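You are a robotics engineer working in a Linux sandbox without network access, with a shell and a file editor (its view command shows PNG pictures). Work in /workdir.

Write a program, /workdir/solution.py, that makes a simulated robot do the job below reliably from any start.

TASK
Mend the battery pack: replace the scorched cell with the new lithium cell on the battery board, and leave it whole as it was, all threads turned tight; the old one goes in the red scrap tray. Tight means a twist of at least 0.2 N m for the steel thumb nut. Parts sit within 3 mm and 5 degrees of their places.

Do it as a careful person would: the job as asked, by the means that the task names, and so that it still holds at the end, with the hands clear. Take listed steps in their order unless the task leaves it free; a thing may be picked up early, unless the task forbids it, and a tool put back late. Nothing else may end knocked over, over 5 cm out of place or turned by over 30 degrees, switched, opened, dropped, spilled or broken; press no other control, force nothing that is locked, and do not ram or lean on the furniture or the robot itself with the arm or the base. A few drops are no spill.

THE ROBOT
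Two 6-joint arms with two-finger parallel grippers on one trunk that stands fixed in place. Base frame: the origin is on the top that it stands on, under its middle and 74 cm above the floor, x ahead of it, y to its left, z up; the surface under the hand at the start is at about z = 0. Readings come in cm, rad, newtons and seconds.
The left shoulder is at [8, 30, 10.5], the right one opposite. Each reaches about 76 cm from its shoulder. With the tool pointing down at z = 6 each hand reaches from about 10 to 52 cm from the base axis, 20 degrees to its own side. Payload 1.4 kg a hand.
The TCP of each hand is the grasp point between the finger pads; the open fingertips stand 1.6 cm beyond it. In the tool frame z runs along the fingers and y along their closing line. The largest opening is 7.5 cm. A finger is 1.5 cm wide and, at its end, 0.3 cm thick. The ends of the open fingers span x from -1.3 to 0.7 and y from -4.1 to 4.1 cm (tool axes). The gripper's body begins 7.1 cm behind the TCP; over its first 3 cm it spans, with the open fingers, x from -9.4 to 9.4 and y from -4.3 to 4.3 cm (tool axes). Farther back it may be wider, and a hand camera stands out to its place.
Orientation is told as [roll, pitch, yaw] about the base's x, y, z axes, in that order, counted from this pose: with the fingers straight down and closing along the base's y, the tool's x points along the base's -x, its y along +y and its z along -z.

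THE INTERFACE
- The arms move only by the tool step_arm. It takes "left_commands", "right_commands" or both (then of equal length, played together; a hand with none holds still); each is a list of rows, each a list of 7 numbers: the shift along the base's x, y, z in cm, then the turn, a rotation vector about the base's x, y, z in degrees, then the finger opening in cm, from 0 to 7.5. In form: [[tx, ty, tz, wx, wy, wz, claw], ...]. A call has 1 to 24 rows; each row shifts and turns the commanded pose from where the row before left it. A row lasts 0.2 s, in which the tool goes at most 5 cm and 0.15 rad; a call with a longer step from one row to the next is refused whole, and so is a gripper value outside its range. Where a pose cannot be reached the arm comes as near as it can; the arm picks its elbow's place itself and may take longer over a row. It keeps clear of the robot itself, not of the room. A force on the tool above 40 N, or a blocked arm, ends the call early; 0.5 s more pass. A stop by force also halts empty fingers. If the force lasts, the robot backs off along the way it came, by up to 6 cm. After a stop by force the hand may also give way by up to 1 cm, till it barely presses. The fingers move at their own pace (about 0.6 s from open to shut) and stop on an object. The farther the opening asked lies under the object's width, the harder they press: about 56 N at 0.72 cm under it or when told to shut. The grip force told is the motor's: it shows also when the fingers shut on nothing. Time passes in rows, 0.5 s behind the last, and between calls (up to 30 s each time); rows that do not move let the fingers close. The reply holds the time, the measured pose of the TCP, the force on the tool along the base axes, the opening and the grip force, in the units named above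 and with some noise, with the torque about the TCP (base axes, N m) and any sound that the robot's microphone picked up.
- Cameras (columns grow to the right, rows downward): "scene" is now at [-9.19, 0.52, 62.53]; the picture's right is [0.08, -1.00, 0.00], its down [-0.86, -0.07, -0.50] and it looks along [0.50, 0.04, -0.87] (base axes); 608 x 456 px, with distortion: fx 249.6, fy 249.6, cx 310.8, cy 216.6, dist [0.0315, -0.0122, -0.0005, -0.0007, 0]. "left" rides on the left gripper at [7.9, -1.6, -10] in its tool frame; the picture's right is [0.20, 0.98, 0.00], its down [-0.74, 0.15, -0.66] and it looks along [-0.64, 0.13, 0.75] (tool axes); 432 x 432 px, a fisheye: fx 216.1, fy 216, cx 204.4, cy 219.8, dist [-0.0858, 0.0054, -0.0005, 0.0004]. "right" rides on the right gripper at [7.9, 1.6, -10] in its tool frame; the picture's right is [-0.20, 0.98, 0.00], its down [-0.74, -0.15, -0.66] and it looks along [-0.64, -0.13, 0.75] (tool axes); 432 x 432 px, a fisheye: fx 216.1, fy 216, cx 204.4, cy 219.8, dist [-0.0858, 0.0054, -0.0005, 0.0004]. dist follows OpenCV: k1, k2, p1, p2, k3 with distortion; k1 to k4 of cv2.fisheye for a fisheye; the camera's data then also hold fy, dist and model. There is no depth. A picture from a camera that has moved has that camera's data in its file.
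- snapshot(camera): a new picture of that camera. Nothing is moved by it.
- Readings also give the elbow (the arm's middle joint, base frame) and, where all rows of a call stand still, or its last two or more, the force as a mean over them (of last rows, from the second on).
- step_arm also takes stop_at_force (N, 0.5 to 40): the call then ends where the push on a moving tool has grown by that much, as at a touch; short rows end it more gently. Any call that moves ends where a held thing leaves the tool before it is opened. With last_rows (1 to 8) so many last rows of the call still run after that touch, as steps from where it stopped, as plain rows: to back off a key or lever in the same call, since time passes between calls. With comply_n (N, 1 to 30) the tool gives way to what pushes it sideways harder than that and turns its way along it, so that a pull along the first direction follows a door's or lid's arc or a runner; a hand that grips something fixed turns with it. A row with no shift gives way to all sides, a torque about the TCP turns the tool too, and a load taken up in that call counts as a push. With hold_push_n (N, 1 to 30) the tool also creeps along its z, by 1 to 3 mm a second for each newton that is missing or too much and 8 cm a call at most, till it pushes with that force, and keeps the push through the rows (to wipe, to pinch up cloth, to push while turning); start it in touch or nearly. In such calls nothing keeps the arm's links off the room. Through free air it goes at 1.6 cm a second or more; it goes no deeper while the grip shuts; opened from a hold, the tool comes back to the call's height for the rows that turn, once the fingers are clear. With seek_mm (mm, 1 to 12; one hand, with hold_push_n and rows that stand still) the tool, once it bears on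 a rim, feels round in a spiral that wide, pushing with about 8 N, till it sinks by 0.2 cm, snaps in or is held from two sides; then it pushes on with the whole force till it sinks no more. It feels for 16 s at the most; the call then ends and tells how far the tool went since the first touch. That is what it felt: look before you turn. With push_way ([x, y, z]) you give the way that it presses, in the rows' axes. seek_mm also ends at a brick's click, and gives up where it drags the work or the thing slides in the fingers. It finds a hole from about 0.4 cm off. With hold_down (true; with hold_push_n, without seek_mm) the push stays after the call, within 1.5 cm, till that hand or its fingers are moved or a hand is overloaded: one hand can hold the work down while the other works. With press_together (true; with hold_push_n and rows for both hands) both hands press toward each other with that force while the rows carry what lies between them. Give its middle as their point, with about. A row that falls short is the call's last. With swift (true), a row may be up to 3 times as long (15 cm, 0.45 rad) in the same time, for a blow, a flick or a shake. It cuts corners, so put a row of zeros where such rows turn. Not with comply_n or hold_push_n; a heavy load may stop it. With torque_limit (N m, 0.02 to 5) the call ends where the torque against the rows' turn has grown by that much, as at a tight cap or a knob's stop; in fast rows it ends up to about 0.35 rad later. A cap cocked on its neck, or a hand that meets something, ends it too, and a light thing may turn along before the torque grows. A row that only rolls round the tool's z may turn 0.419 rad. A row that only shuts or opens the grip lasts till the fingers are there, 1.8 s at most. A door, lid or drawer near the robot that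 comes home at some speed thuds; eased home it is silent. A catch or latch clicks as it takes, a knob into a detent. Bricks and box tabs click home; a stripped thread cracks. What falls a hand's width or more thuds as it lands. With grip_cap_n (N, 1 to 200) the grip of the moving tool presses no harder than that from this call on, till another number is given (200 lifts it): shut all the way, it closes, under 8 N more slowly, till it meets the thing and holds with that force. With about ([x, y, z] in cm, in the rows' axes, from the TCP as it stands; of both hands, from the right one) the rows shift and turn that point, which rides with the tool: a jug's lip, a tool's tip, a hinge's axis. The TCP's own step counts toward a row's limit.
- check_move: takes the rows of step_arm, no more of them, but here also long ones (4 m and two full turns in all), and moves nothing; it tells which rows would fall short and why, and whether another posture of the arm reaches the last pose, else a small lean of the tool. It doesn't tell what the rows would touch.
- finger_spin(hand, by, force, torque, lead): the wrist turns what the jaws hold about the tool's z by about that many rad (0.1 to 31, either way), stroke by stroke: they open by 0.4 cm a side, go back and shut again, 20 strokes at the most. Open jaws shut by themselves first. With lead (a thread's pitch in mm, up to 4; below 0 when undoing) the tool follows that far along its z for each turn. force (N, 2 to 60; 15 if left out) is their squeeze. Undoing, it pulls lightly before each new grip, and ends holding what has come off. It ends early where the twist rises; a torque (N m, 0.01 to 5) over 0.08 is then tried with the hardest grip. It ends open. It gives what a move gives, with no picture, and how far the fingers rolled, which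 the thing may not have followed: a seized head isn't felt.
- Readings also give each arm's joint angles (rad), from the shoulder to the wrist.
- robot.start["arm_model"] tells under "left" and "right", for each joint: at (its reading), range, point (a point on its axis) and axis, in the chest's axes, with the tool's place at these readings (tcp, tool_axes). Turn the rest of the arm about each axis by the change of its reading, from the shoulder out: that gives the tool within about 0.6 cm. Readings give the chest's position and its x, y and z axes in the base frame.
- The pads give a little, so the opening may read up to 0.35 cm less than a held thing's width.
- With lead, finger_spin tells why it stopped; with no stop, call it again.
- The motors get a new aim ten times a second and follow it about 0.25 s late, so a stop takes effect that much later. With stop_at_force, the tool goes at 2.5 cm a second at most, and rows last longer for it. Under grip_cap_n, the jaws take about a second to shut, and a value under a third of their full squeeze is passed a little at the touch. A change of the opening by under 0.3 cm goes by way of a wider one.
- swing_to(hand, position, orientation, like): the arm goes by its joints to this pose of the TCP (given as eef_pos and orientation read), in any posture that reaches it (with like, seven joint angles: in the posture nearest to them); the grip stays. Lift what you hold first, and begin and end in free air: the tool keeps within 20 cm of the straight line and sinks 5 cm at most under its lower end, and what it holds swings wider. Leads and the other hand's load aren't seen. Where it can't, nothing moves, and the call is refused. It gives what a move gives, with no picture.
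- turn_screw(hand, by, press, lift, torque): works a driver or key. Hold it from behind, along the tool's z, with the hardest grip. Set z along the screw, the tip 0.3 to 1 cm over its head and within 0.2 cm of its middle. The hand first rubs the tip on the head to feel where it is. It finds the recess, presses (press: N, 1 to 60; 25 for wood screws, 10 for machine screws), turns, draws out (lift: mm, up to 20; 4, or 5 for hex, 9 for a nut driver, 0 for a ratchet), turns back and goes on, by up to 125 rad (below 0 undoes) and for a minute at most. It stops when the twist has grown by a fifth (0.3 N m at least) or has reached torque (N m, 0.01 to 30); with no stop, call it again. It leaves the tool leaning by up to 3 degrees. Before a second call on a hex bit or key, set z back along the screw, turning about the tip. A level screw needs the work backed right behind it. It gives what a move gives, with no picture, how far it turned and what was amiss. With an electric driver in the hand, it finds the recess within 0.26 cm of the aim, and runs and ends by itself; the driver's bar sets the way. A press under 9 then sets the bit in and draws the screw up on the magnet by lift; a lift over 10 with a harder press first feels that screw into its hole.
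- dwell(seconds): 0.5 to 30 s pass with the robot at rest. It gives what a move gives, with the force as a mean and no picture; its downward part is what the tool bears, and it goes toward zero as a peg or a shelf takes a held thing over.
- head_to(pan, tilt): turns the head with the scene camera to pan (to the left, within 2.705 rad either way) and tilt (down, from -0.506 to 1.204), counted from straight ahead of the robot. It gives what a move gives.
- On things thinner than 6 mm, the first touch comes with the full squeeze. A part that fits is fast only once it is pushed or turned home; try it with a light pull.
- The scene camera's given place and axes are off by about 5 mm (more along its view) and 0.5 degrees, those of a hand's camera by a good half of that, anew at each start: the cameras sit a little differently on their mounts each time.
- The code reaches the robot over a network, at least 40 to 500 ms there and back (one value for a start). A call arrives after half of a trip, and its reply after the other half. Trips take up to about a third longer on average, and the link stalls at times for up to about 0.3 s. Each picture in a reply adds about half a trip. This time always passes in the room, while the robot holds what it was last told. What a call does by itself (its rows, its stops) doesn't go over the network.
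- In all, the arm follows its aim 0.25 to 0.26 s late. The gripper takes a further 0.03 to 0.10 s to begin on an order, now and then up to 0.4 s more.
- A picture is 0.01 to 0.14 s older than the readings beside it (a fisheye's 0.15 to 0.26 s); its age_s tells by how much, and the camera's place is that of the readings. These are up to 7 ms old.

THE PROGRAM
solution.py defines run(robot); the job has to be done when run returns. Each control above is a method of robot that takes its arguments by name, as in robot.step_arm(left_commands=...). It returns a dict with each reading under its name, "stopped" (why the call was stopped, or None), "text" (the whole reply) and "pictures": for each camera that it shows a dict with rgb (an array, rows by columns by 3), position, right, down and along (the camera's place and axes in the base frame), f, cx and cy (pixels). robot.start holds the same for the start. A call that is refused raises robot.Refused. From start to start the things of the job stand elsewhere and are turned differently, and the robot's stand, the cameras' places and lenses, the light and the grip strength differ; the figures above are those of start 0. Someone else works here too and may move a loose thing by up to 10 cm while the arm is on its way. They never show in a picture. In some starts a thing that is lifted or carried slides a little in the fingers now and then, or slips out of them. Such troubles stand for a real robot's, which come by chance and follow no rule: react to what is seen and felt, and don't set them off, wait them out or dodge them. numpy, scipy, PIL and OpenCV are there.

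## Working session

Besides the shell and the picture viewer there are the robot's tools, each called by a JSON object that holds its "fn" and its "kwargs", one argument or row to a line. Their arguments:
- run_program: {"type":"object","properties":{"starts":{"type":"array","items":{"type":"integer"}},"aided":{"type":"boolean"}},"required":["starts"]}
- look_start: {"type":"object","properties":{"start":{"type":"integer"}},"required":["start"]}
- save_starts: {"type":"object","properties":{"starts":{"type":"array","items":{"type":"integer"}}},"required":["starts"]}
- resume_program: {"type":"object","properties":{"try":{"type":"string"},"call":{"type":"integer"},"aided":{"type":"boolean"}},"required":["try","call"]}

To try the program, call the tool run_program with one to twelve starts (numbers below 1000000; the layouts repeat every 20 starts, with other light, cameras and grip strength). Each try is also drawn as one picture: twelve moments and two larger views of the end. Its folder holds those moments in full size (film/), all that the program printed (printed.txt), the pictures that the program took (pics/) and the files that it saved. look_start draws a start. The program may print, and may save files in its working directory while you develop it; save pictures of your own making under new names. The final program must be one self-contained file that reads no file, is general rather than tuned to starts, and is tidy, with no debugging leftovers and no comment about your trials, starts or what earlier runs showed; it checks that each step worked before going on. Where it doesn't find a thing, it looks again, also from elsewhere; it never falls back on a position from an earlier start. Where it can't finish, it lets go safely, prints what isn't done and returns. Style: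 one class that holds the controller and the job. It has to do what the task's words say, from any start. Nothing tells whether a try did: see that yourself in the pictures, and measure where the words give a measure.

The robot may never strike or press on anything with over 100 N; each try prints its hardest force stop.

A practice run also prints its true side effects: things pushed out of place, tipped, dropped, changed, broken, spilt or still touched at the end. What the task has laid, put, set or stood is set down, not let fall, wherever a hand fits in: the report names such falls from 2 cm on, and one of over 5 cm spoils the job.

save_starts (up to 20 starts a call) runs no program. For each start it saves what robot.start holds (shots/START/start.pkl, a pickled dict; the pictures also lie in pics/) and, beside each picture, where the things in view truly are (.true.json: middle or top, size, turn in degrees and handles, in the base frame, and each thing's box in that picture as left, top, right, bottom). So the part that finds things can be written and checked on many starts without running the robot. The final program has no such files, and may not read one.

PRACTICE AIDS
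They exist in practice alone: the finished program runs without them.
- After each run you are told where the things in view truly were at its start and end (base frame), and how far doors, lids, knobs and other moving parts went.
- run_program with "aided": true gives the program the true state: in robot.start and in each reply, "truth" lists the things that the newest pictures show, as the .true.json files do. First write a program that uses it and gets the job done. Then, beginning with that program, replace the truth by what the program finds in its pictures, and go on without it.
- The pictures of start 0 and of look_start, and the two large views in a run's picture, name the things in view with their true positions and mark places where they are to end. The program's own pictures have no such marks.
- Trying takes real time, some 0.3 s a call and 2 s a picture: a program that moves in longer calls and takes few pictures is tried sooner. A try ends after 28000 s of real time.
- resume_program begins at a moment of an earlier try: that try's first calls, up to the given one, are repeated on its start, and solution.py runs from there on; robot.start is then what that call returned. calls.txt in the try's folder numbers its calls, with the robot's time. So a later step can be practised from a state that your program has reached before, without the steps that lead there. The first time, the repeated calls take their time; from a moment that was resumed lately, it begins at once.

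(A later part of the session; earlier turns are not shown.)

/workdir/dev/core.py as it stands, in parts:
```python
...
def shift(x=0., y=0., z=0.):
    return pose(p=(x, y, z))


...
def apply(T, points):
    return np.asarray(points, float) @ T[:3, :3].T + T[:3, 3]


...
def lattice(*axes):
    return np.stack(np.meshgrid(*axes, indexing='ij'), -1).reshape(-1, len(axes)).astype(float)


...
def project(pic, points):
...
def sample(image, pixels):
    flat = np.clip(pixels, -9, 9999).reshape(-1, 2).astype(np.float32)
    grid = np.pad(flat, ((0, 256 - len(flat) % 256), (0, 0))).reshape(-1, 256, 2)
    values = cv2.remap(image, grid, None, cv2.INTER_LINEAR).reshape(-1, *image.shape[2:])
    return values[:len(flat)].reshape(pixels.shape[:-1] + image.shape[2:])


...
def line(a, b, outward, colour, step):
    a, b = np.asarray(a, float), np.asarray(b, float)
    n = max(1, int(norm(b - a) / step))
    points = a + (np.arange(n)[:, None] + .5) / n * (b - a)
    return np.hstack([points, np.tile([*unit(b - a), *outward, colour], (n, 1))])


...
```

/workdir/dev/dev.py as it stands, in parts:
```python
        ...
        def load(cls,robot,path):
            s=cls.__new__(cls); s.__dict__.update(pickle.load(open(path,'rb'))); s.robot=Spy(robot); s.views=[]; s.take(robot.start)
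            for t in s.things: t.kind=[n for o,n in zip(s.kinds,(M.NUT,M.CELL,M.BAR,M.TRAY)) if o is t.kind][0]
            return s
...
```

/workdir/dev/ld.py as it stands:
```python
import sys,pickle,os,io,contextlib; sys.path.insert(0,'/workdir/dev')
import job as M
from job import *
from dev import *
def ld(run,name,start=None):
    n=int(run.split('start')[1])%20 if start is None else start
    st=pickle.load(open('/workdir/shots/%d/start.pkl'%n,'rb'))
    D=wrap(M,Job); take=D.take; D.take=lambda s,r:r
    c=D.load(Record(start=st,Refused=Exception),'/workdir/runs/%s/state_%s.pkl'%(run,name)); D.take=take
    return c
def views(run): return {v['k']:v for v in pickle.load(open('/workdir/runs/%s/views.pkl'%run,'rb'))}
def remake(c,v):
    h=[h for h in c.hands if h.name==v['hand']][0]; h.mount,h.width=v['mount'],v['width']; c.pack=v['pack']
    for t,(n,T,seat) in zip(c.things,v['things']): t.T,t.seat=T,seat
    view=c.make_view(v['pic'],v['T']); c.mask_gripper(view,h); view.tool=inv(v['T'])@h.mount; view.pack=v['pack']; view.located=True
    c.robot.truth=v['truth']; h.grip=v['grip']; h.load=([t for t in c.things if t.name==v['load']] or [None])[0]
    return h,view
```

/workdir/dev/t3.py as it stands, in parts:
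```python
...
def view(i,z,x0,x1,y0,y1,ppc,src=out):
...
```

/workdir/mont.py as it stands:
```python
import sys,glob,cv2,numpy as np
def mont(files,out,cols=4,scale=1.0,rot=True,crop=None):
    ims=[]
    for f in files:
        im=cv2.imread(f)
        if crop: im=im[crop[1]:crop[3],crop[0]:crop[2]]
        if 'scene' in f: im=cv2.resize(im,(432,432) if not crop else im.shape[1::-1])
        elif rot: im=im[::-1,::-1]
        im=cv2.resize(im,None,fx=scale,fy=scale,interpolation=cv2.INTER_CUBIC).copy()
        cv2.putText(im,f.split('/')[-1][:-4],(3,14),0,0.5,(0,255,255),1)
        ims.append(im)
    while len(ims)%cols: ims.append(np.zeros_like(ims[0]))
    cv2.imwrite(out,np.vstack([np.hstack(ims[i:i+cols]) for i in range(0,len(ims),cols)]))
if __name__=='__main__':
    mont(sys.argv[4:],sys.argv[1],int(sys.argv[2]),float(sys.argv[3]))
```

View /workdir/start0/pics/000_scene.png

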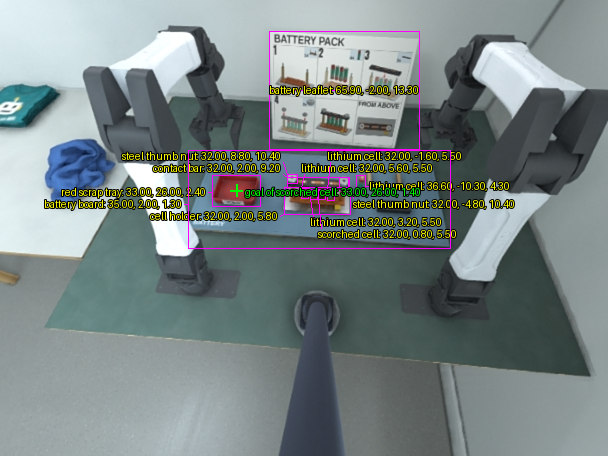

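```bash
cd /workdir; cut -c1-230 runs/016_start1/printed.txt | head -150
```

```text
  board 1 402 0.81 [-0.   -0.08 -0.06] [ 0.32 -0.91  1.13  9.46  2.12  0.    0.    0.   -0.39] doubt [0.03 0.04 0.05]
   find 2 tray 123 0.81 score 0.78 [ 1.1  23.83  2.4 ] tilt [ 0. -0.] yaw 179.2 ERR [ 0.1  -0.17 -0.  ] true yaw 0.0 tilt 0
   find 3 new cell 54 0.68 score 0.79 [  9.77 -14.04   4.25] tilt [ 0. -0.] yaw 0.0 ERR [ 0.07 -0.04 -0.05] true yaw -62.0 tilt 0
 look 4 l 498 0.68  d 0.06 off [ 0.36  0.77 -0.84] [-1.6 -0.3  0.2] pack [-0.03  0.06] -0.1 TCP [-2.7  13.32 16.9 ] tilt [-12.52   7.22] yaw -23.8 w 7.5 # 4
  fingers 5 86 0.88 [-0.29 -0.17  0.52] [0.03 0.09 0.22] doubt [0.04 0.06 0.05]
 look 6 r 512 0.68  d 0.03 off [-0.26  0.03 -0.25] [-0.3 -1.2 -0.3] pack [0.02 0.06] 0.1 TCP [ -2.18 -14.15  16.26] tilt [-10.25  -1.3 ] yaw 17.6 w 7.49 # 8
  fingers 7 87 0.89 [-0.07 -0.27  0.29] [ 0.23  0.01 -0.  ] doubt [0.03 0.06 0.05]
STATE warm at call 8
NUT right nut right
 look 8 r 355 0.64  d 0.05 off [ 0.02  0.02 -0.03] [ 0.4  0.1 -0.1] pack [-0.06  0.08] -0.0 TCP [-0.21 -6.56 13.67] tilt [-5.31  7.86] yaw -53.9 w 4.39 # 11
   surround [-0.12  0.23 -1.87] 0.007
 look 9 r 330 0.62  d 0.07 off [-0.07  0.03  0.06] [0.3 0.1 0.1] pack [-0.08  0.12] -0.1 TCP [-0.34 -6.2  11.77] tilt [-5.53  7.71] yaw -54.5 w 4.39 # 13
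   surround [-0.02 -0.1   0.02] 0.004
   #14 step_arm {'grip_cap_n': 200} | None |  | w 2.59 g 54.4 F [2.3, 1.1, 1.8] M [-0.05, 0.12, 0.06] t 20.3
  stroke turns 0.54 pivot [-0.24  0.    1.66] drift [ 0.06 -0.03] F [-0.1 -0.5  0.6] M [ 0.11 -0.31 -0.05] g 54.3 t 26.6
 look 10 r 345 0.58  d 0.06 off [ 0.21 -0.19 -0.04] [-0.4 -0.1  0.6] pack [-0.07  0.11] -0.0 TCP [-0.66 -6.64 11.84] tilt [-5.7   6.87] yaw -45.6 w 4.39 # 19
   surround [0.25 0.33 0.02] 0.014
   #21 step_arm {'grip_cap_n': 25} | None |  | w 2.61 g 20.9 F [0.3, 0.4, 0.1] M [0.11, -0.09, 0.05] t 36.5
  stroke turns 1.06 pivot [-0.28  0.    1.66] drift [ 0.05 -0.03] F [2.4 0.4 3.6] M [-0.01  0.09 -0.06] g 26.4 t 43.4
 look 11 r 330 0.58  d 0.06 off [0.02 0.   0.01] [ 0.1 -0.   0.9] pack [-0.08  0.1 ] -0.0 TCP [-0.54 -6.83 11.8 ] tilt [-5.89  7.49] yaw -48.4 w 4.39 # 27
   surround [0.14 0.5  0.09] 0.01
   #30 step_arm {'grip_cap_n': 25} | None |  | w 2.57 g 20.7 F [1.0, 0.9, 0.6] M [-0.08, 0.19, 0.01] t 56.3
  stroke turns 1.58 pivot [-0.25 -0.    1.66] drift [ 0.06 -0.02] F [ 1.  -0.5  2.3] M [-0.06  0.19 -0.06] g 26.6 t 63.5
 look 12 r 327 0.61  d 0.07 off [-0.07 -0.19 -0.02] [-0.2  0.4  1.3] pack [-0.09  0.11] -0.1 TCP [-0.41 -6.7  11.88] tilt [-5.92  7.67] yaw -51.9 w 4.35 # 36
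   surround [0.04 0.45 0.08] 0.008
   #38 step_arm {'grip_cap_n': 25} | None |  | w 2.6 g 21.4 F [1.4, 0.7, -0.3] M [-0.11, 0.1, 0.04] t 75.1
  stroke turns 2.11 pivot [-0.19 -0.    1.65] drift [ 0.06 -0.03] F [0.2 0.2 2.7] M [-0.05  0.13 -0.03] g 20.9 t 82.0
 look 13 r 333 0.6  d 0.06 off [ 0.09  0.08 -0.  ] [-0.  -0.3  0.3] pack [-0.09  0.09] -0.2 TCP [-0.55 -6.93 11.94] tilt [-5.98  7.37] yaw -48.1 w 4.4 # 44
   surround [0.1  0.56 0.06] 0.009
   #48 step_arm {'grip_cap_n': 25} | None |  | w 2.58 g 20.5 F [-1.6, 0.0, -0.5] M [0.01, 0.04, 0.0] t 95.5
  stroke turns 2.64 pivot [-0.28  0.    1.66] drift [ 0.07 -0.02] F [1.5 1.1 2.9] M [-0.13  0.22 -0.03] g 20.9 t 102.3
 look 14 r 318 0.61  d 0.07 off [-0.03  0.    0.01] [-0.   0.1  1.8] pack [-0.11  0.09] -0.2 TCP [-0.47 -7.14 11.98] tilt [-5.74  8.52] yaw -52.8 w 4.38 # 54
   surround [0.06 0.83 0.07] 0.02
 look 15 r 272 0.59  d 0.07 off [-0.02  0.06  0.01] [ 0.1 -0.2  0.5] pack [-0.07  0.07] -0.3 TCP [-0.27 -6.67 11.84] tilt [-4.76  8.12] yaw -56.4 w 4.38 # 58
   surround [-0.08  0.32  0.22] 0.008
   #61 step_arm {'grip_cap_n': 25} | None |  | w 2.62 g 21.5 F [0.3, 1.7, 1.3] M [0.04, -0.09, -0.04] t 119.8
  stroke turns 3.18 pivot [-0.23  0.    1.65] drift [ 0.07 -0.01] F [1.7 0.8 2.5] M [-0.13  0.07 -0.07] g 20.9 t 126.0
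 look 16 r 333 0.6  d 0.06 off [ 0.04  0.06 -0.01] [ 0.1 -0.   0.7] pack [-0.1   0.07] -0.2 TCP [-0.43 -7.02 11.91] tilt [-6.03  7.5 ] yaw -47.6 w 4.41 # 67
   surround [-0.01  0.63  0.21] 0.011
   #70 step_arm {'grip_cap_n': 25} | None |  | w 2.58 g 20.7 F [0.8, 0.5, -0.1] M [-0.04, 0.04, 0.01] t 138.3
  stroke turns 3.71 pivot [-0.28  0.    1.66] drift [ 0.08 -0.01] F [1.3 0.6 1.9] M [-0.2   0.15 -0.05] g 20.6 t 144.5
 look 17 r 333 0.6  d 0.06 off [-0.06 -0.07  0.01] [-0.3  0.3  1.9] pack [-0.1   0.06] -0.2 TCP [-0.39 -6.78 11.97] tilt [-6.4   7.13] yaw -49.1 w 4.4 # 76
   surround [-0.02  0.42  0.19] 0.006
   #78 step_arm {'grip_cap_n': 25} | None |  | w 2.61 g 21.7 F [0.3, -0.1, 1.6] M [-0.01, 0.0, -0.02] t 155.8
  stroke turns 4.24 pivot [-0.2  -0.    1.65] drift [ 0.08 -0.  ] F [0.6 0.3 3.3] M [-0.08  0.13 -0.01] g 21.0 t 162.6
 look 18 r 327 0.61  d 0.07 off [ 0.08 -0.04 -0.02] [ 0.3 -0.2  1.6] pack [-0.16  0.08] -0.6 TCP [-0.44 -7.02 12.05] tilt [-6.1   8.02] yaw -51.4 w 4.43 # 84
   surround [-0.13  0.7   0.17] 0.014
 look 19 r 278 0.59  d 0.07 off [-0.08  0.09 -0.03] [-0.   0.1  0.9] pack [-0.14  0.03] -0.7 TCP [-0.39 -6.24 12.21] tilt [-4.94  7.47] yaw -56.4 w 4.43 # 88
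   surround [-0.07 -0.18  0.02] 0.006
   #90 step_arm {'grip_cap_n': 25} | None |  | w 2.56 g 21.3 F [-0.6, 0.7, 2.0] M [-0.01, -0.08, -0.01] t 178.9
  stroke turns 4.78 pivot [-0.23  0.    1.65] drift [0.13 0.02] F [ 0.7 -0.4  5.2] M [-0.03 -0.06 -0.05] g 20.6 t 185.0
 look 20 r 329 0.59  d 0.06 off [ 0.02 -0.01 -0.01] [-0.1 -0.1  0.6] pack [-0.16  0.04] -0.7 TCP [-0.63 -6.9  12.05] tilt [-5.2  7.7] yaw -47.5 w 4.34 # 96
   surround [0.11 0.52 0.23] 0.024
   #100 step_arm {'grip_cap_n': 25} | None |  | w 2.62 g 21.0 F [-1.0, 0.2, 2.6] M [-0.03, -0.07, 0.03] t 197.9
  stroke turns 5.31 pivot [-0.27  0.    1.66] drift [0.13 0.01] F [0.3 1.2 4.8] M [-0.02  0.01 -0.05] g 20.9 t 204.1
 look 21 r 335 0.61  d 0.06 off [-0.01 -0.08  0.01] [-0.1  0.1 -0.5] pack [-0.16  0.03] -0.6 TCP [-0.35 -6.85 12.02] tilt [-5.82  8.08] yaw -49.6 w 4.39 # 106
   surround [-0.17  0.49  0.3 ] 0.019
 look 22 r 271 0.59  d 0.07 off [0.01 0.   0.01] [ 0.2 -0.3 -0.3] pack [-0.13  0.05] -0.8 TCP [-0.24 -6.58 12.45] tilt [-5.11  7.94] yaw -57.3 w 4.39 # 110
   surround [-0.24  0.23 -0.12] 0.004
   #114 step_arm {'grip_cap_n': 25} | None |  | w 2.57 g 20.3 F [1.0, 0.6, 0.8] M [-0.06, 0.02, 0.0] t 221.5
  stroke turns 5.52 pivot [-0.33  0.    1.67] drift [0.13 0.  ] F [ 0.8  1.  -0.6] M [-0.05  0.06 -0.02] g 26.6 t 224.1
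 look 23 r 497 0.68  d 0.03 off [-0.17  0.19  0.08] [ 0.1 -0.2  6.1] pack [-0.07 -0.02] -0.5 TCP [-0.63 -6.91 12.47] tilt [-9.53 -1.89] yaw 10.8 w 2.56 # 116
 look 24 r 475 0.67  d 0.04 off [-0.19  0.11  0.01] [ 0.1 -0.2  2.1] pack [-0.24 -0.18] -1.2 TCP [-0.77 -6.88 12.89] tilt [-8.8  -2.69] yaw 17.5 w 2.56 # 118
   risen 0.038 [-0.01 -0.02  1.    0.24] [-1.7 -0.8 -9.4] [-0.18 -0.1  -0.01]
 look 25 r 356 0.62  d 0.07 off [ 0.02 -0.05  0.04] [-0.1  0.1 -2.9] pack [-0.28 -0.14] -1.2 TCP [-0.93 -6.34 12.9 ] tilt [-5.67  6.97] yaw -49.8 w 4.37 # 122
   surround [ 0.22 -0.22 -0.56] 0.006
 look 26 r 309 0.61  d 0.07 off [-0.    0.03 -0.02] [0.2 0.  2.8] pack [-0.3  -0.16] -1.2 TCP [-0.91 -6.65 12.46] tilt [-4.81  7.98] yaw -56.5 w 4.37 # 125
   surround [ 0.21  0.07 -0.11] 0.006
   #127 step_arm {'grip_cap_n': 25} | None |  | w 2.62 g 21.1 F [0.8, 1.1, -0.8] M [-0.1, 0.21, 0.0] t 237.5
  stroke turns 5.71 pivot [-0.16 -0.    1.64] drift [0.24 0.11] F [ 0.8  1.2 -1.6] M [-0.14  0.04 -0.01] g 21.0 t 240.2
 look 27 r 458 0.62  d 0.04 off [-0.15  0.15  0.03] [ 0.2 -0.2  6.1] pack [-0.19 -0.2 ] -1.0 TCP [-0.75 -7.07 12.5 ] tilt [-9.42 -1.83] yaw 9.0 w 2.62 # 129
 look 28 r 472 0.67  d 0.04 off [-0.15  0.11  0.02] [ 0.1 -0.5  2. ] pack [-0.29 -0.26] -1.7 TCP [-0.83 -6.93 12.92] tilt [-8.78 -2.86] yaw 15.7 w 2.62 # 131
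   risen 0.023 [-0.01 -0.02  1.    0.24] [-0.4 -0.2 -8.4] [-0.12 -0.02 -0.06]
 look 29 r 341 0.6  d 0.07 off [0.05 0.01 0.01] [0.  0.  2.6] pack [-0.28 -0.25] -1.1 TCP [-0.89 -6.62 12.83] tilt [-6.11  6.98] yaw -50.4 w 4.41 # 135
   surround [ 0.16 -0.07 -0.47] 0.005
 look 30 r 306 0.61  d 0.07 off [-0.07  0.04 -0.03] [0.1 0.2 2.5] pack [-0.29 -0.23] -1.1 TCP [-0.86 -6.78 12.42] tilt [-4.97  7.73] yaw -56.7 w 4.41 # 138
   surround [ 0.2   0.12 -0.05] 0.003
   #140 step_arm {'grip_cap_n': 25} | None |  | w 2.61 g 21.3 F [-1.1, -1.2, 2.3] M [-0.02, -0.03, -0.01] t 254.3
  stroke turns 5.92 pivot [-0.21  0.    1.65] drift [0.23 0.14] F [0.  0.3 0.7] M [-0.06  0.03 -0.09] g 20.8 t 256.9
 look 31 r 515 0.7  d 0.03 off [-0.13  0.2  -0.02] [ 0.1 -0.1  0.5] pack [-0.19 -0.29] -1.0 TCP [-0.8  -7.17 12.3 ] tilt [-9.39 -1.72] yaw 9.3 w 2.61 # 142
 look 32 r 457 0.65  d 0.04 off [-0.17  0.17 -0.01] [ 0.1 -0.4  2.1] pack [-0.21 -0.27] -1.1 TCP [-0.71 -7.16 12.43] tilt [-8.17 -2.37] yaw 16.5 w 2.61 # 144
   risen -0.022 [-0.01 -0.01  1.    0.1 ] [-0.7 -1.  -7.6] [-0.03 -0.06 -0.03]
 look 33 r 351 0.61  d 0.06 off [-0.01 -0.02  0.02] [-0.3  0.1 -2.8] pack [-0.27 -0.27] -1.1 TCP [-0.61 -6.41 12.55] tilt [-6.25  6.26] yaw -50.0 w 4.39 # 148
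   surround [-0.1  -0.31 -0.17] 0.014
   #150 step_arm {'grip_cap_n': 25} | None |  | w 2.58 g 21.0 F [-0.3, 1.4, 0.5] M [-0.03, 0.03, 0.04] t 267.1
  stroke turns 6.11 pivot [-0.1  -0.    1.63] drift [0.22 0.16] F [0.9 1.1 0. ] M [ 0.    0.02 -0.02] g 20.8 t 270.0
 look 34 r 499 0.68  d 0.03 off [-0.11  0.18  0.05] [ 0.2 -0.2  4.5] pack [-0.2 -0.3] -0.9 TCP [-0.7  -7.17 12.77] tilt [-9.75 -2.53] yaw 12.0 w 2.58 # 152
 look 35 r 476 0.66  d 0.04 off [-0.15  0.15 -0.07] [ 0.1 -0.4  2.2] pack [-0.2  -0.27] -1.1 TCP [-0.5  -6.97 13.98] tilt [-9.54 -3.59] yaw 15.8 w 2.58 # 154
   risen 1.135 [-0.01 -0.    1.    0.07] [-0.8 -0.8 -1.6] [-0.02 -0.05 -0.04]
 look 36 r 487 0.67  d 0.03 off [0.   0.15 0.01] [-0.  -0.3  2. ] pack [-0.19 -0.3 ] -1.0 TCP [-0.78 -7.24 15.17] tilt [-9.53 -2.89] yaw 15.5 w 2.58 # 157
   hold 37 right nut 18 0.55 x [-0.02 -0.   -0.01] [ 0. -0. -0.] [-0.38 -7.15 13.42] tilt [0.01 0.22] yaw 2.6 ERR [ 0.02  0.05 -0.08] true yaw 66.0 tilt 1
   hold 38 right nut 19 0.59 x [-0.1   0.    0.07] [ 0.  -0.2 -0. ] [-0.29 -7.12 13.35] tilt [-0.12  0.2 ] yaw 2.6 ERR [ 0.11  0.08 -0.15] true yaw 66.0 tilt 1
STATE roff at call 157
 look 39 r 154 0.38 LOST d 0.25 off [-0.19  0.58 -0.28] [-4.1  1.3  0.5] pack [ 0.04 -0.28] -1.3 TCP [-9.08  0.41  5.67] tilt [ -1.02 -10.42] yaw 86.3 w 2.58 # 160
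   hold 40 right nut 20 0.61 x [-0.03  0.   -0.02] [-0. -0.  0.] [-9.26  1.42  3.68] tilt [0.39 0.55] yaw 75.3 ERR [-0.36  0.52  0.18] true yaw -44.0 tilt 1
 look 41 r 132 0.32 LOST d 0.25 off [-0.02  0.51 -0.31] [-3.5  0.4 -1.3] pack [ 0.07 -0.29] -1.6 TCP [-8.55  0.48  6.97] tilt [ -2.52 -12.05] yaw 85.7 w 4.57 # 164
   find 42 right nut 34 0.68 score 0.99 [-8.67  1.39  1.7 ] tilt [0. 0.] yaw -3.0 ERR [-0.17  0.59 -0.  ] true yaw -44.0 tilt 0
      truth steel thumb nut [-0.1  6.4 10.4] -91.0 0
      truth steel thumb nut [-8.5  0.8  1.7] 46.0 0
STATE rparked at call 164
NUT left nut left
 look 43 l 310 0.74  d 0.1 off [-0.1   0.05  0.2 ] [ 0.3  0.6 -0.4] pack [-0.31 -0.28] -1.0 TCP [-0.3   6.76 14.02] tilt [-2.05 10.17] yaw -85.6 w 4.39 # 168
   surround [ 0.03  0.25 -2.24] 0.028
 look 44 l 261 0.74  d 0.11 off [0.19 0.1  0.01] [0.1 0.  0.4] pack [-0.34 -0.29] -1.0 TCP [-0.31  7.01 12.13] tilt [-1.23  9.57] yaw -85.8 w 4.39 # 170
   surround [ 0.03 -0.04 -0.34] 0.011
 look 45 l 238 0.69  d 0.11 off [ 0.01 -0.    0.  ] [0. 0. 0.] pack [-0.34 -0.26] -1.1 TCP [-0.35  7.14 11.77] tilt [-0.39  8.86] yaw -85.6 w 4.39 # 173
   surround [ 0.1  -0.15  0.03] 0.009
   #176 step_arm {'grip_cap_n': 200} | None |  | w 2.58 g 53.5 F [-0.3, -0.8, 4.2] M [0.04, 0.05, 0.06] t 303.9
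  stroke turns 0.36 pivot [-0.25 -0.    1.66] drift [0.12 0.16] F [-1.9  0.8  5. ] M [-0.56 -0.33 -0.01] g 53.8 t 307.9
 look 46 l 272 0.76  d 0.11 off [-0.18 -0.07 -0.03] [ 0.2 -0.  -3.9] pack [-0.32 -0.24] -1.2 TCP [-0.47  7.27 11.56] tilt [-1.38  7.94] yaw -76.9 w 4.36 # 180
   surround [ 0.25 -0.27  0.29] 0.023
 look 47 l 250 0.72  d 0.12 off [-0.13 -0.08  0.01] [-0.1 -0.2  1.4] pack [-0.31 -0.25] -1.1 TCP [-0.22  7.01 11.77] tilt [0.51 8.79] yaw -87.0 w 4.36 # 183
   surround [0.07 0.01 0.06] 0.018
   #184 step_arm {'grip_cap_n': 25} | None |  | w 2.61 g 21.3 F [2.5, -1.7, 0.7] M [0.07, -0.1, 0.04] t 317.9
  stroke turns 0.72 pivot [-0.11  0.    1.64] drift [0.1  0.15] F [ 0.5 -2.4  0.7] M [-0.2  -0.19 -0.05] g 26.4 t 321.9
 look 48 l 255 0.68  d 0.11 off [-0.07 -0.04 -0.02] [-0.2 -0.2 -2.4] pack [-0.29 -0.26] -1.1 TCP [-0.7   7.28 11.88] tilt [-0.29  8.11] yaw -78.1 w 4.38 # 188
   surround [ 0.52 -0.3   0.  ] 0.031
 look 49 l 254 0.7  d 0.11 off [0.18 0.14 0.  ] [ 0.2 -0.1  2.2] pack [-0.33 -0.29] -1.2 TCP [-0.16  6.8  12.24] tilt [-0.49  9.7 ] yaw -87.9 w 4.38 # 192
   surround [-0.1   0.15 -0.37] 0.008
 look 50 l 244 0.7  d 0.11 off [0.07 0.06 0.  ] [ 0.1 -0.   0.9] pack [-0.34 -0.28] -1.2 TCP [-0.43  7.04 11.93] tilt [-0.15  9.07] yaw -86.7 w 4.38 # 195
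   surround [ 0.18 -0.09 -0.06] 0.007
   #198 step_arm {'grip_cap_n': 25} | None |  | w 2.57 g 26.9 F [-0.1, -0.1, 2.7] M [0.0, 0.09, -0.02] t 338.3
  stroke turns 1.08 pivot [-0.22 -0.    1.65] drift [0.11 0.17] F [-0.8  0.1  1.9] M [-0.24 -0.18 -0.02] g 26.2 t 342.3
 look 51 l 243 0.65  d 0.11 off [-0.13 -0.1  -0.  ] [-0.1  0.1 -2. ] pack [-0.34 -0.28] -1.3 TCP [-0.59  7.17 11.81] tilt [-1.04  8.23] yaw -79.9 w 4.35 # 202
   surround [ 0.38 -0.19  0.1 ] 0.019
   #206 step_arm {'grip_cap_n': 25} | None |  | w 2.58 g 21.0 F [0.6, -0.1, 2.5] M [-0.01, 0.15, 0.06] t 352.4
  stroke turns 1.43 pivot [ 0.01 -0.    1.62] drift [0.1  0.17] F [-1.6  0.6  0.9] M [-0.2  -0.12 -0.04] g 21.0 t 356.4
 look 52 l 236 0.64  d 0.11 off [-0.05  0.04  0.01] [ 0.2  0.1 -0.4] pack [-0.34 -0.28] -1.2 TCP [-0.49  7.04 11.76] tilt [-0.86  8.7 ] yaw -81.0 w 4.39 # 210
   surround [ 0.27 -0.09  0.18] 0.014
   #214 step_arm {'grip_cap_n': 25} | None |  | w 2.59 g 21.3 F [0.0, 1.6, 2.2] M [-0.03, -0.1, 0.0] t 366.9
  stroke turns 1.79 pivot [-0.2  -0.    1.65] drift [0.11 0.17] F [-1.  0.  2.] M [-0.17 -0.12 -0.02] g 20.8 t 370.9
 look 53 l 263 0.72  d 0.11 off [-0.02 -0.13 -0.01] [-0.3 -0.1 -2.5] pack [-0.33 -0.27] -1.2 TCP [-0.64  7.08 11.75] tilt [-1.1   8.44] yaw -78.3 w 4.4 # 218
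   surround [ 0.39 -0.07  0.23] 0.016
   #222 step_arm {'grip_cap_n': 25} | None |  | w 2.55 g 21.3 F [-0.3, 0.8, 0.8] M [-0.04, 0.03, 0.0] t 380.9
  stroke turns 2.14 pivot [-0.08 -0.    1.63] drift [0.11 0.17] F [ 0.  -1.   2.7] M [-0.26 -0.17  0.  ] g 20.9 t 385.5
 look 54 l 243 0.65  d 0.11 off [-0.01  0.06  0.  ] [ 0.1  0.2 -0.4] pack [-0.33 -0.27] -1.2 TCP [-0.71  7.14 11.75] tilt [-0.8   8.27] yaw -80.0 w 4.38 # 226
   surround [ 0.47 -0.19  0.27] 0.022
 look 55 l 256 0.74  d 0.13 off [-0.02 -0.01  0.02] [-0.  -0.1  2.9] pack [-0.34 -0.27] -1.2 TCP [-0.27  6.93 12.16] tilt [-0.07  9.  ] yaw -88.5 w 4.38 # 230
   surround [ 0.07  0.06 -0.15] 0.005
   #232 step_arm {'grip_cap_n': 25} | None |  | w 2.63 g 21.0 F [0.7, -1.3, 1.0] M [0.01, 0.13, 0.01] t 397.9
  stroke turns 2.50 pivot [-0.18 -0.    1.65] drift [0.11 0.16] F [-0.1 -1.1  1.2] M [-0.15 -0.15 -0.05] g 20.7 t 401.9
 look 56 l 281 0.7  d 0.11 off [-0.05  0.1  -0.01] [-0.   0.  -2.3] pack [-0.31 -0.32] -1.1 TCP [-0.9   7.14 12.18] tilt [-0.61  8.62] yaw -78.2 w 4.43 # 236
   surround [ 0.69 -0.25 -0.12] 0.024
 look 57 l 254 0.73  d 0.12 off [ 0.03 -0.    0.  ] [-0.  -0.1  2.4] pack [-0.33 -0.3 ] -1.1 TCP [-0.42  7.02 12.15] tilt [0.21 8.87] yaw -88.2 w 4.43 # 240
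   surround [ 0.22 -0.07 -0.1 ] 0.01
   #243 step_arm {'grip_cap_n': 25} | None |  | w 2.57 g 20.9 F [1.0, -1.6, 1.3] M [0.01, 0.02, 0.02] t 415.3
  stroke turns 2.87 pivot [-0.19 -0.    1.65] drift [0.1  0.18] F [ 0.5 -1.8  0.9] M [-0.25 -0.2  -0.01] g 21.3 t 419.2
 look 58 l 269 0.68  d 0.1 off [-0.04  0.05  0.  ] [ 0.1  0.1 -1.7] pack [-0.33 -0.28] -1.2 TCP [-0.86  7.13 12.13] tilt [-0.85  8.61] yaw -78.7 w 4.38 # 247
   surround [ 0.63 -0.18 -0.04] 0.02
   #250 step_arm {'grip_cap_n': 25} | None |  | w 2.59 g 25.6 F [0.9, 0.6, -1.0] M [0.01, 0.04, 0.05] t 428.3
```

```bash
cd /workdir; for s in 1 3 11; do echo == $s; tail -22 runs/016_start$s/printed.txt | cut -c1-250; done; cat dev/stiff.py
```

```text
== 1
 look 86 r 123 0.87  d 0.04 off [ 0.2   0.58 -0.3 ] [-1.5  0.2  1.7] pack [-0.16 -0.3 ] -1.1 TCP [  0.55 -34.04   5.25] tilt [-14.02  -0.7 ] yaw -2.5 w 2.56 # 358
   hold 87 contact bar 30 0.41 x [-0.   -0.01 -0.  ] [ 0. -0. -0.] [  1.23 -34.07   3.91] tilt [ 0.07 -1.32] yaw -92.2 ERR [-0.07  0.03 -0.09] true yaw 88.0 tilt 1
   hold 88 contact bar 29 0.4 x [ 0.   -0.01 -0.04] [-0.   0.1 -0. ] [  1.22 -34.07   3.94] tilt [ 0.22 -1.35] yaw -92.2 ERR [-0.08  0.03 -0.06] true yaw 88.0 tilt 1
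 look 89 r 135 0.83  d 0.03 off [-0.15  0.1   0.08] [0.1 0.2 0.2] pack [-0.18 -0.33] -1.1 TCP [  1.31 -32.65   6.14] tilt [-14.81  -0.83] yaw 0.4 w 4.56 # 362
   find 90 contact bar 20 0.16 score 0.91 [  1.5  -32.72   1.5 ] tilt [ 0. -0.] yaw 89.1 ERR [-0.    0.18  0.  ] true yaw -90.0 tilt 0
      truth contact bar [  1.5 -32.9   1.5] -180.0 0
STATE barparked at call 362
real time 1246
Traceback (most recent call last):
  File "solution.py", line 7, in run
    try: go(c)
         ~~^^^
  File "solution.py", line 17, in go
    h=c.nearest(c.tray.T[:3,3]); c.pick(h,old,.44); c.dump('oldoff'); c.scrap(h); c.tr('scorched'); c.dump('scrapped')
                                 ~~~~~~^^^^^^^^^^^
  File "/workdir/dev/job.py", line 192, in pick
    raise Trouble(f'the {thing.name} is out of reach')
core.Trouble: the old cell is out of reach
== 3
 look 73 l 173 0.5 LOST d 0.11 off [-0.73 -0.24 -0.53] [-1.9 -4.6 -1.1] pack [-0.41  0.36] -1.1 TCP [ 1.41  0.46 10.39] tilt [40.05 40.77] yaw 133.3 w 4.18 # 276
   #277 step_arm {} | None | the left forearm leant on something, up to 7 N | w 4.18 g 0.0 F [2.4, -1.3, 0.6] M [-0.05, -0.12, -0.01] t 591.3
   #278 step_arm {} | None | the left forearm leant on something, up to 17 N | w 4.18 g 0.1 F [-3.6, 0.8, 3.6] M [0.02, -0.06, -0.09] t 592.5
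   #279 step_arm {} | None | the left forearm leant on something, up to 30 N | w 4.18 g 0.0 F [-3.8, 2.8, 5.6] M [0.07, 0.04, -0.02] t 593.8
   #280 step_arm {} | stopped in row 2 (left hand): the arm was blocked (forearm on something outside); the commanded pose is now the measured one | the left forearm leant on something, up to 35 N / hardest press of base, trunk or arm so far: 35 N / 
   #281 step_arm {'grip_cap_n': 40} | None | the left forearm leant on something, up to 10 N / hardest press of base, trunk or arm so far: 35 N / stops so far: 1 | w 0.01 g 0.1 F [0.9, 0.3, 0.2] M [0.0, 0.01, -0.03] t 597.7
   #282 step_arm {} | None | the left forearm leant on something, up to 5 N / hardest press of base, trunk or arm so far: 35 N / stops so far: 1 | w 4.19 g 0.1 F [-2.0, 0.8, 1.3] M [-0.02, 0.01, 0.0] t 599.1
real time 1154
Traceback (most recent call last):
  File "solution.py", line 7, in run
    try: go(c)
         ~~^^^
  File "solution.py", line 17, in go
    h=c.nearest(c.tray.T[:3,3]); c.pick(h,old,.44); c.dump('oldoff'); c.scrap(h); c.tr('scorched'); c.dump('scrapped')
                                 ~~~~~~^^^^^^^^^^^
  File "/workdir/dev/job.py", line 192, in pick
    raise Trouble(f'the {thing.name} is out of reach')
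core.Trouble: the old cell is out of reach
== 11
 look 73 l 322 0.65  d 0.06 off [-0.05 -0.01  0.15] [-0.5 -0.1 -0.1] pack [-0.55  0.08] 1.0 TCP [-1.04 -0.47 14.91] tilt [-1.48 25.06] yaw -89.0 w 4.22 # 286
 look 74 l 161 0.44 LOST d 0.18 off [-1.59  0.08 -0.94] [-3.4 -4.9  1.5] pack [-0.49 -0.12] 1.4 TCP [ 1.92  0.31 10.88] tilt [41.42 39.4 ] yaw 131.9 w 4.22 # 289
   #291 step_arm {} | None | the left forearm leant on something, up to 12 N | w 4.14 g 0.1 F [0.2, 2.3, 6.1] M [0.3, -0.13, -0.1] t 637.6
   #292 step_arm {} | stopped in row 2 (left hand): the arm was blocked (forearm on something outside); the commanded pose is now the measured one | the left forearm leant on something, up to 30 N / stops so far: 1 / stopped in row 2 (left hand): the
   #293 step_arm {} | None | the left forearm leant on something, up to 13 N / stops so far: 1 | w 4.19 g 0.1 F [-2.1, 1.6, 4.1] M [0.0, 0.02, 0.01] t 640.7
   #294 step_arm {'grip_cap_n': 40} | None | the left forearm leant on something, up to 14 N / stops so far: 1 | w 0.03 g 0.0 F [-1.4, 2.1, 3.2] M [0.0, 0.03, 0.02] t 643.0
   #295 step_arm {} | None | the left forearm leant on something, up to 13 N / stops so far: 1 | w 4.19 g 0.0 F [-2.0, 3.1, 1.9] M [-0.01, 0.02, 0.0] t 644.8
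real time 1267
Traceback (most recent call last):
  File "solution.py", line 7, in run
    try: go(c)
         ~~^^^
  File "solution.py", line 17, in go
    h=c.nearest(c.tray.T[:3,3]); c.pick(h,old,.44); c.dump('oldoff'); c.scrap(h); c.tr('scorched'); c.dump('scrapped')
                                 ~~~~~~^^^^^^^^^^^
  File "/workdir/dev/job.py", line 192, in pick
    raise Trouble(f'the {thing.name} is out of reach')
core.Trouble: the old cell is out of reach
import re,sys,numpy as np,pickle; sys.path.insert(0,'/workdir')
from kin import *
st=pickle.load(open('/workdir/shots/9/start.pkl','rb')); a=Arm(st,'right')
A=[];b=[]
for l in open('/workdir/runs/004_start9/printed.txt'):
    if not l.startswith('right'): continue
    g=[np.array(x.replace(',',' ').split(),float) for x in re.findall(r'\[([^\]]*)\]',l)]
    q=np.zeros(7); q[a.idx]=g[4]; pf,Rf=a.fk(q); J=np.zeros((6,6))
    for k,j in enumerate(a.idx):
        d=np.zeros(7);d[j]=1e-4; p2,R2=a.fk(q+d); J[:,k]=np.r_[(p2-pf)/100,Rot.from_matrix(R2@Rf.T).as_rotvec()]/1e-4
    M=np.linalg.inv(J.T)[:3]*g[3]/1000
    A.append(np.hstack([M,np.eye(3)])); b.append(g[2])
A=np.vstack(A);b=np.concatenate(b); x=np.linalg.lstsq(A,b,rcond=None)[0]; print(x,np.std(A@x-b))
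```

```bash
cd /workdir; python dev/stiff.py; python - <<'E'
import json,glob,numpy as np
for s in range(20):
    t=json.load(open(glob.glob('shots/%d/pics/*scene*.true.json'%s)[0]))['things']
    H=[x for x in t if x['name']=='cell holder'][0]['centre']
    tr=[x for x in t if x['name']=='red scrap tray']
    nw=[x for x in t if x['name']=='lithium cell' and x['centre'][2]<5]
    print(s,H[:2],[(np.round(np.subtract(x['centre'],H)[:2],1).tolist(),x['yaw']) for x in tr],[np.round(np.subtract(x['centre'],H)[:2],1).tolist() for x in nw])
E
python - <<'E'
import pickle,numpy as np
np.set_printoptions(suppress=True,precision=2,linewidth=200)
st=pickle.load(open('/workdir/shots/0/start.pkl','rb'))
for h in('left','right'):
    m=st['arm_model'][h]; print(h); 
    for k in('at','range','point','axis'): print(k,np.array(m[k]).tolist())
E
```

```text
[  5.89527263  21.00160813  11.93662751   2.7170369  -33.10375012
   8.80332478  -0.0844514   -0.13915132  -0.03812566] 0.5875909110046152
0 [32.0, 2.0] [([1.0, 24.0], -90.0)] [[4.6, -12.3]]
1 [27.0, -3.0] [([1.0, 24.0], -90.0)] [[9.7, -14.0]]
2 [32.0, 2.0] [([1.0, 24.0], -90.0)] [[3.1, -24.0]]
3 [27.0, -13.0] [([1.0, 24.0], -90.0)] [[-7.4, -6.2]]
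4 [32.0, 2.0] [([1.0, 24.0], -90.0)] [[-3.6, -25.0]]
5 [32.0, -8.0] [([1.0, 24.0], -90.0)] [[-1.6, -28.4]]
6 [32.0, 2.0] [([1.0, 24.0], -90.0)] [[-4.3, -17.4]]
7 [32.0, -3.0] [([1.0, 24.0], -90.0)] [[-1.4, -27.7]]
8 [32.0, -8.0] [([1.0, 24.0], -90.0)] [[2.0, 12.3]]
9 [27.0, 2.0] [([1.0, 24.0], -90.0)] [[-9.9, -19.5]]
10 [32.0, -3.0] [([1.0, 24.0], -90.0)] [[-6.4, -14.1]]
11 [27.0, -13.0] [([2.5, 16.3], -11.0)] [[-4.1, -19.7]]
12 [32.0, -8.0] [([1.0, 24.0], -90.0)] [[8.1, -1.4]]
13 [27.0, -8.0] [([1.0, 24.0], -90.0)] [[-8.9, -0.7]]
14 [32.0, -8.0] [([1.0, 24.0], -90.0)] [[7.7, -5.9]]
15 [32.0, 2.0] [([1.0, 24.0], -90.0)] [[-9.7, -23.7]]
16 [27.0, -13.0] [([1.0, 24.0], -90.0)] [[-0.3, -14.9]]
17 [32.0, -8.0] [([1.0, 24.0], -90.0)] [[-10.7, -1.7]]
18 [27.0, 2.0] [([2.2, 16.4], 2.0)] [[-5.3, -25.0]]
19 [27.0, -8.0] [([1.0, 24.0], -90.0)] [[8.3, -22.2]]
left
at [0.0103, 0.43529, 0.0, 1.32436, 1.38736, 1.55875, 0.01501]
range [[-2.58309, 3.01942], [-1.53589, 2.05949], [0.0, 0.0], [0.03491, 3.05433], [-1.53589, 1.53589], [0.03491, 3.10669], [-2.05949, 2.05949]]
point [[6.0, 30.0, -4.09], [8.0, 29.98, 0.0], [8.0, 29.98, 0.0], [19.13, 29.86, 23.94], [44.32, 29.6, 25.24], [48.23, 29.56, 17.82], [44.26, 29.56, 14.31]]
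axis [[0.0, 0.0, -1.0], [0.0104, 0.9999, 0.0], [0.0, 0.0, 0.0], [0.0104, 0.9999, 0.0], [0.0104, 0.9999, 0.0], [0.9999, -0.0104, -0.0053], [0.0054, 0.012, 0.9999]]
right
at [0.00942, 0.44192, 0.0, 1.28509, 1.42611, 1.55806, 0.01518]
range [[-2.58309, 3.01942], [-1.53589, 2.05949], [0.0, 0.0], [0.03491, 3.05433], [-1.53589, 1.53589], [0.03491, 3.10669], [-2.05949, 2.05949]]
point [[6.0, -30.0, -4.09], [8.0, -29.98, 0.0], [8.0, -29.98, 0.0], [19.29, -29.87, 23.87], [44.42, -29.63, 25.99], [48.29, -29.6, 18.54], [44.3, -29.59, 15.06]]
axis [[0.0, 0.0, 1.0], [-0.0094, 1.0, 0.0], [0.0, 0.0, 0.0], [-0.0094, 1.0, 0.0], [-0.0094, 1.0, 0.0], [-0.9999, -0.0094, 0.0113], [-0.0114, 0.0126, -0.9999]]
```

```bash
cd /workdir; ls runs/016_start11/film | head -20; python mont.py v/a.png 3 1.0 runs/016_start11/d071_*.jpg runs/016_start11/d073_*.jpg runs/016_start11/d067_*.jpg 2>&1 | tail -1; ls runs/016_start11/ | grep -E 'd06|d07'
```

```text
00_0s.png
01_21s.png
02_60s.png
03_87s.png
04_112s.png
05_142s.png
06_201s.png
07_251s.png
08_314s.png
09_395s.png
10_555s.png
11_645s.png
d060_look.jpg
d061_find.jpg
d062_look.jpg
d063_look.jpg
d064_look.jpg
d065_look.jpg
d066_look.jpg
d067_hold.jpg
d068_look.jpg
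d069_hold.jpg
d070_hold.jpg
d071_look.jpg
d072_find.jpg
d073_look.jpg
d074_look.jpg
```

```bash
cd /workdir; cat > dev/t13.py <<'E'
from ld import *
ims=[]
for run,ks in (('016_start1',(36,39,84,86)),('016_start11',(66,68,73))):
    V=views(run)
    for k in ks:
        if k in V:
            im=V[k]['pic']['rgb'][::-1,::-1,::-1]; im=(255*(im/255.)**.7).astype(np.uint8)
            print(run,k,V[k]['load'])
            ims.append(cv2.resize(im[110:330,110:330],None,fx=2.5,fy=2.5,interpolation=cv2.INTER_CUBIC))
while len(ims)%3: ims.append(ims[0]*0)
cv2.imwrite('/workdir/v/a.png',np.vstack([np.hstack(ims[i:i+3]) for i in range(0,len(ims),3)]))
E
cd dev; python t13.py
```

```text
016_start1 36 right nut
016_start1 39 right nut
016_start1 84 contact bar
016_start1 86 contact bar
016_start11 66 contact bar
016_start11 68 contact bar
016_start11 73 None
```

View /workdir/v/a.png

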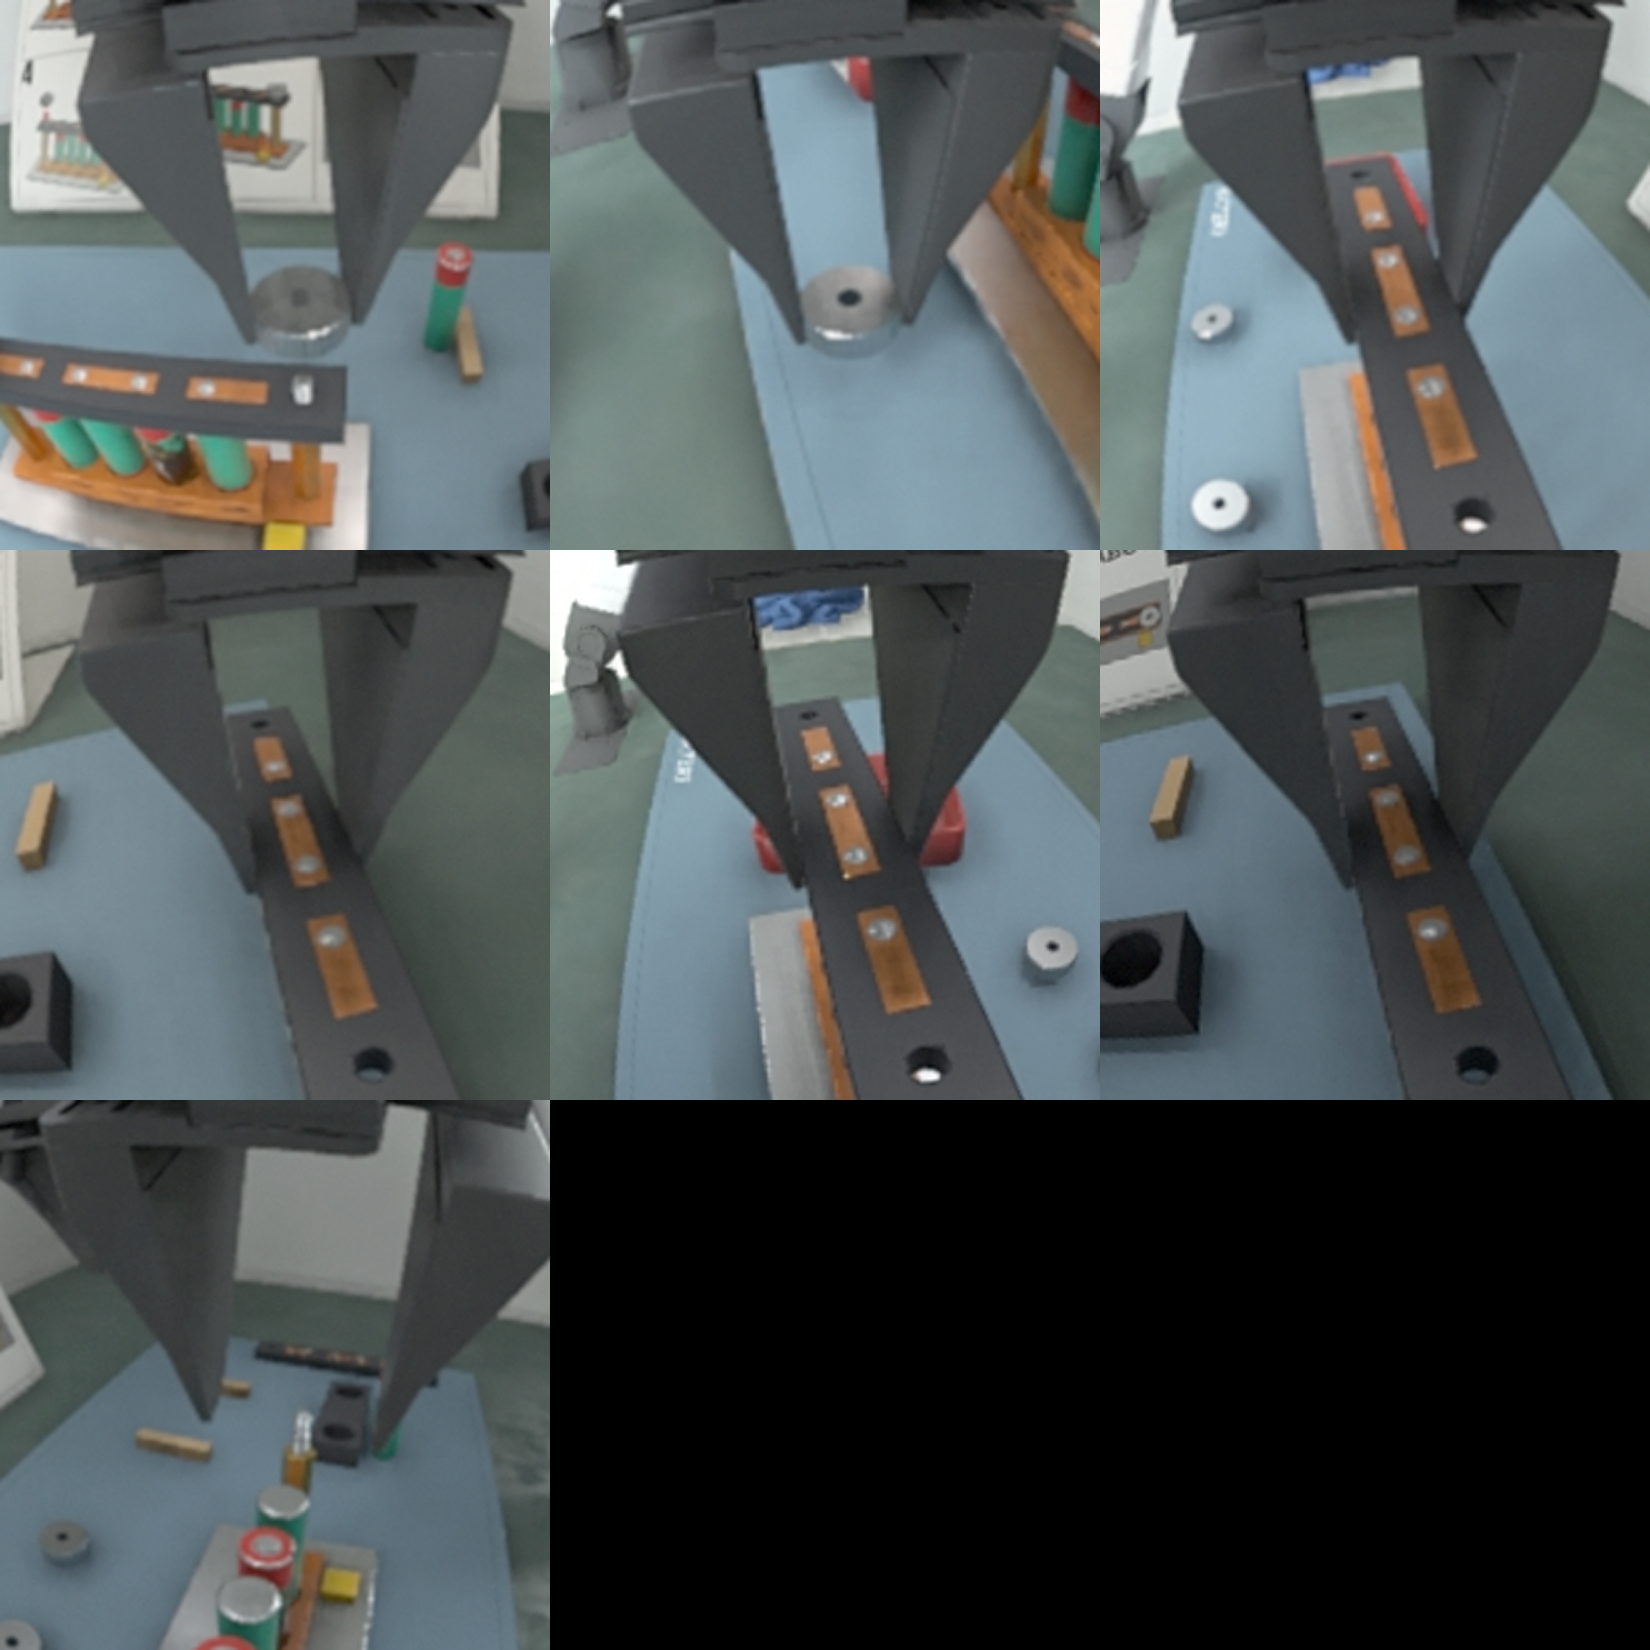

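```bash
cd /workdir/dev; cat > t14.py <<'E'
from ld import *
ims=[]
for run,st,ks in (('016_start1','barparked',(80,81,82,83)),('016_start11','barparked',(62,63,64))):
    V=views(run); c=ld(run,st)
    for k in ks:
        if k not in V: continue
        v=V[k]; h,view=remake(c,v)
        if v['load']: continue
        T=v['pack']@shift(z=9.7)
        g=lattice(np.arange(-2,2,.0125),np.arange(-9,9,.0125),[0])
        im=sample(view.pic['rgb'],project(view.pic,apply(view.T@T,g))).reshape(320,1440,3)[:,:,::-1].copy()
        im=(255*(im/255.)**.7).astype(np.uint8)
        for y in range(-8,9): cv2.line(im,(720+80*y,0),(720+80*y,12),(0,255,255),1); cv2.line(im,(720+80*y,308),(720+80*y,320),(0,255,255),1)
        for x in (-1.3,-.5,0,.5,1.3): cv2.line(im,(0,int(160+80*x)),(25,int(160+80*x)),(0,255,255),1)
        for y in (-6.8,6.8): cv2.circle(im,(int(720+80*y),160),32,(0,255,0),1)
        for a,b in ((-5.6,-3.1),(-1.7,1.7),(3.1,5.6)): cv2.rectangle(im,(int(720+80*a),120),(int(720+80*b),200),(0,255,0),1)
        print(run,k); ims.append(im)
cv2.imwrite('/workdir/v/a.png',np.vstack(ims[:4]))
E
python t14.py
```

```text
016_start1 80
016_start1 81
016_start1 82
016_start11 62
016_start11 63
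016_start11 64
```

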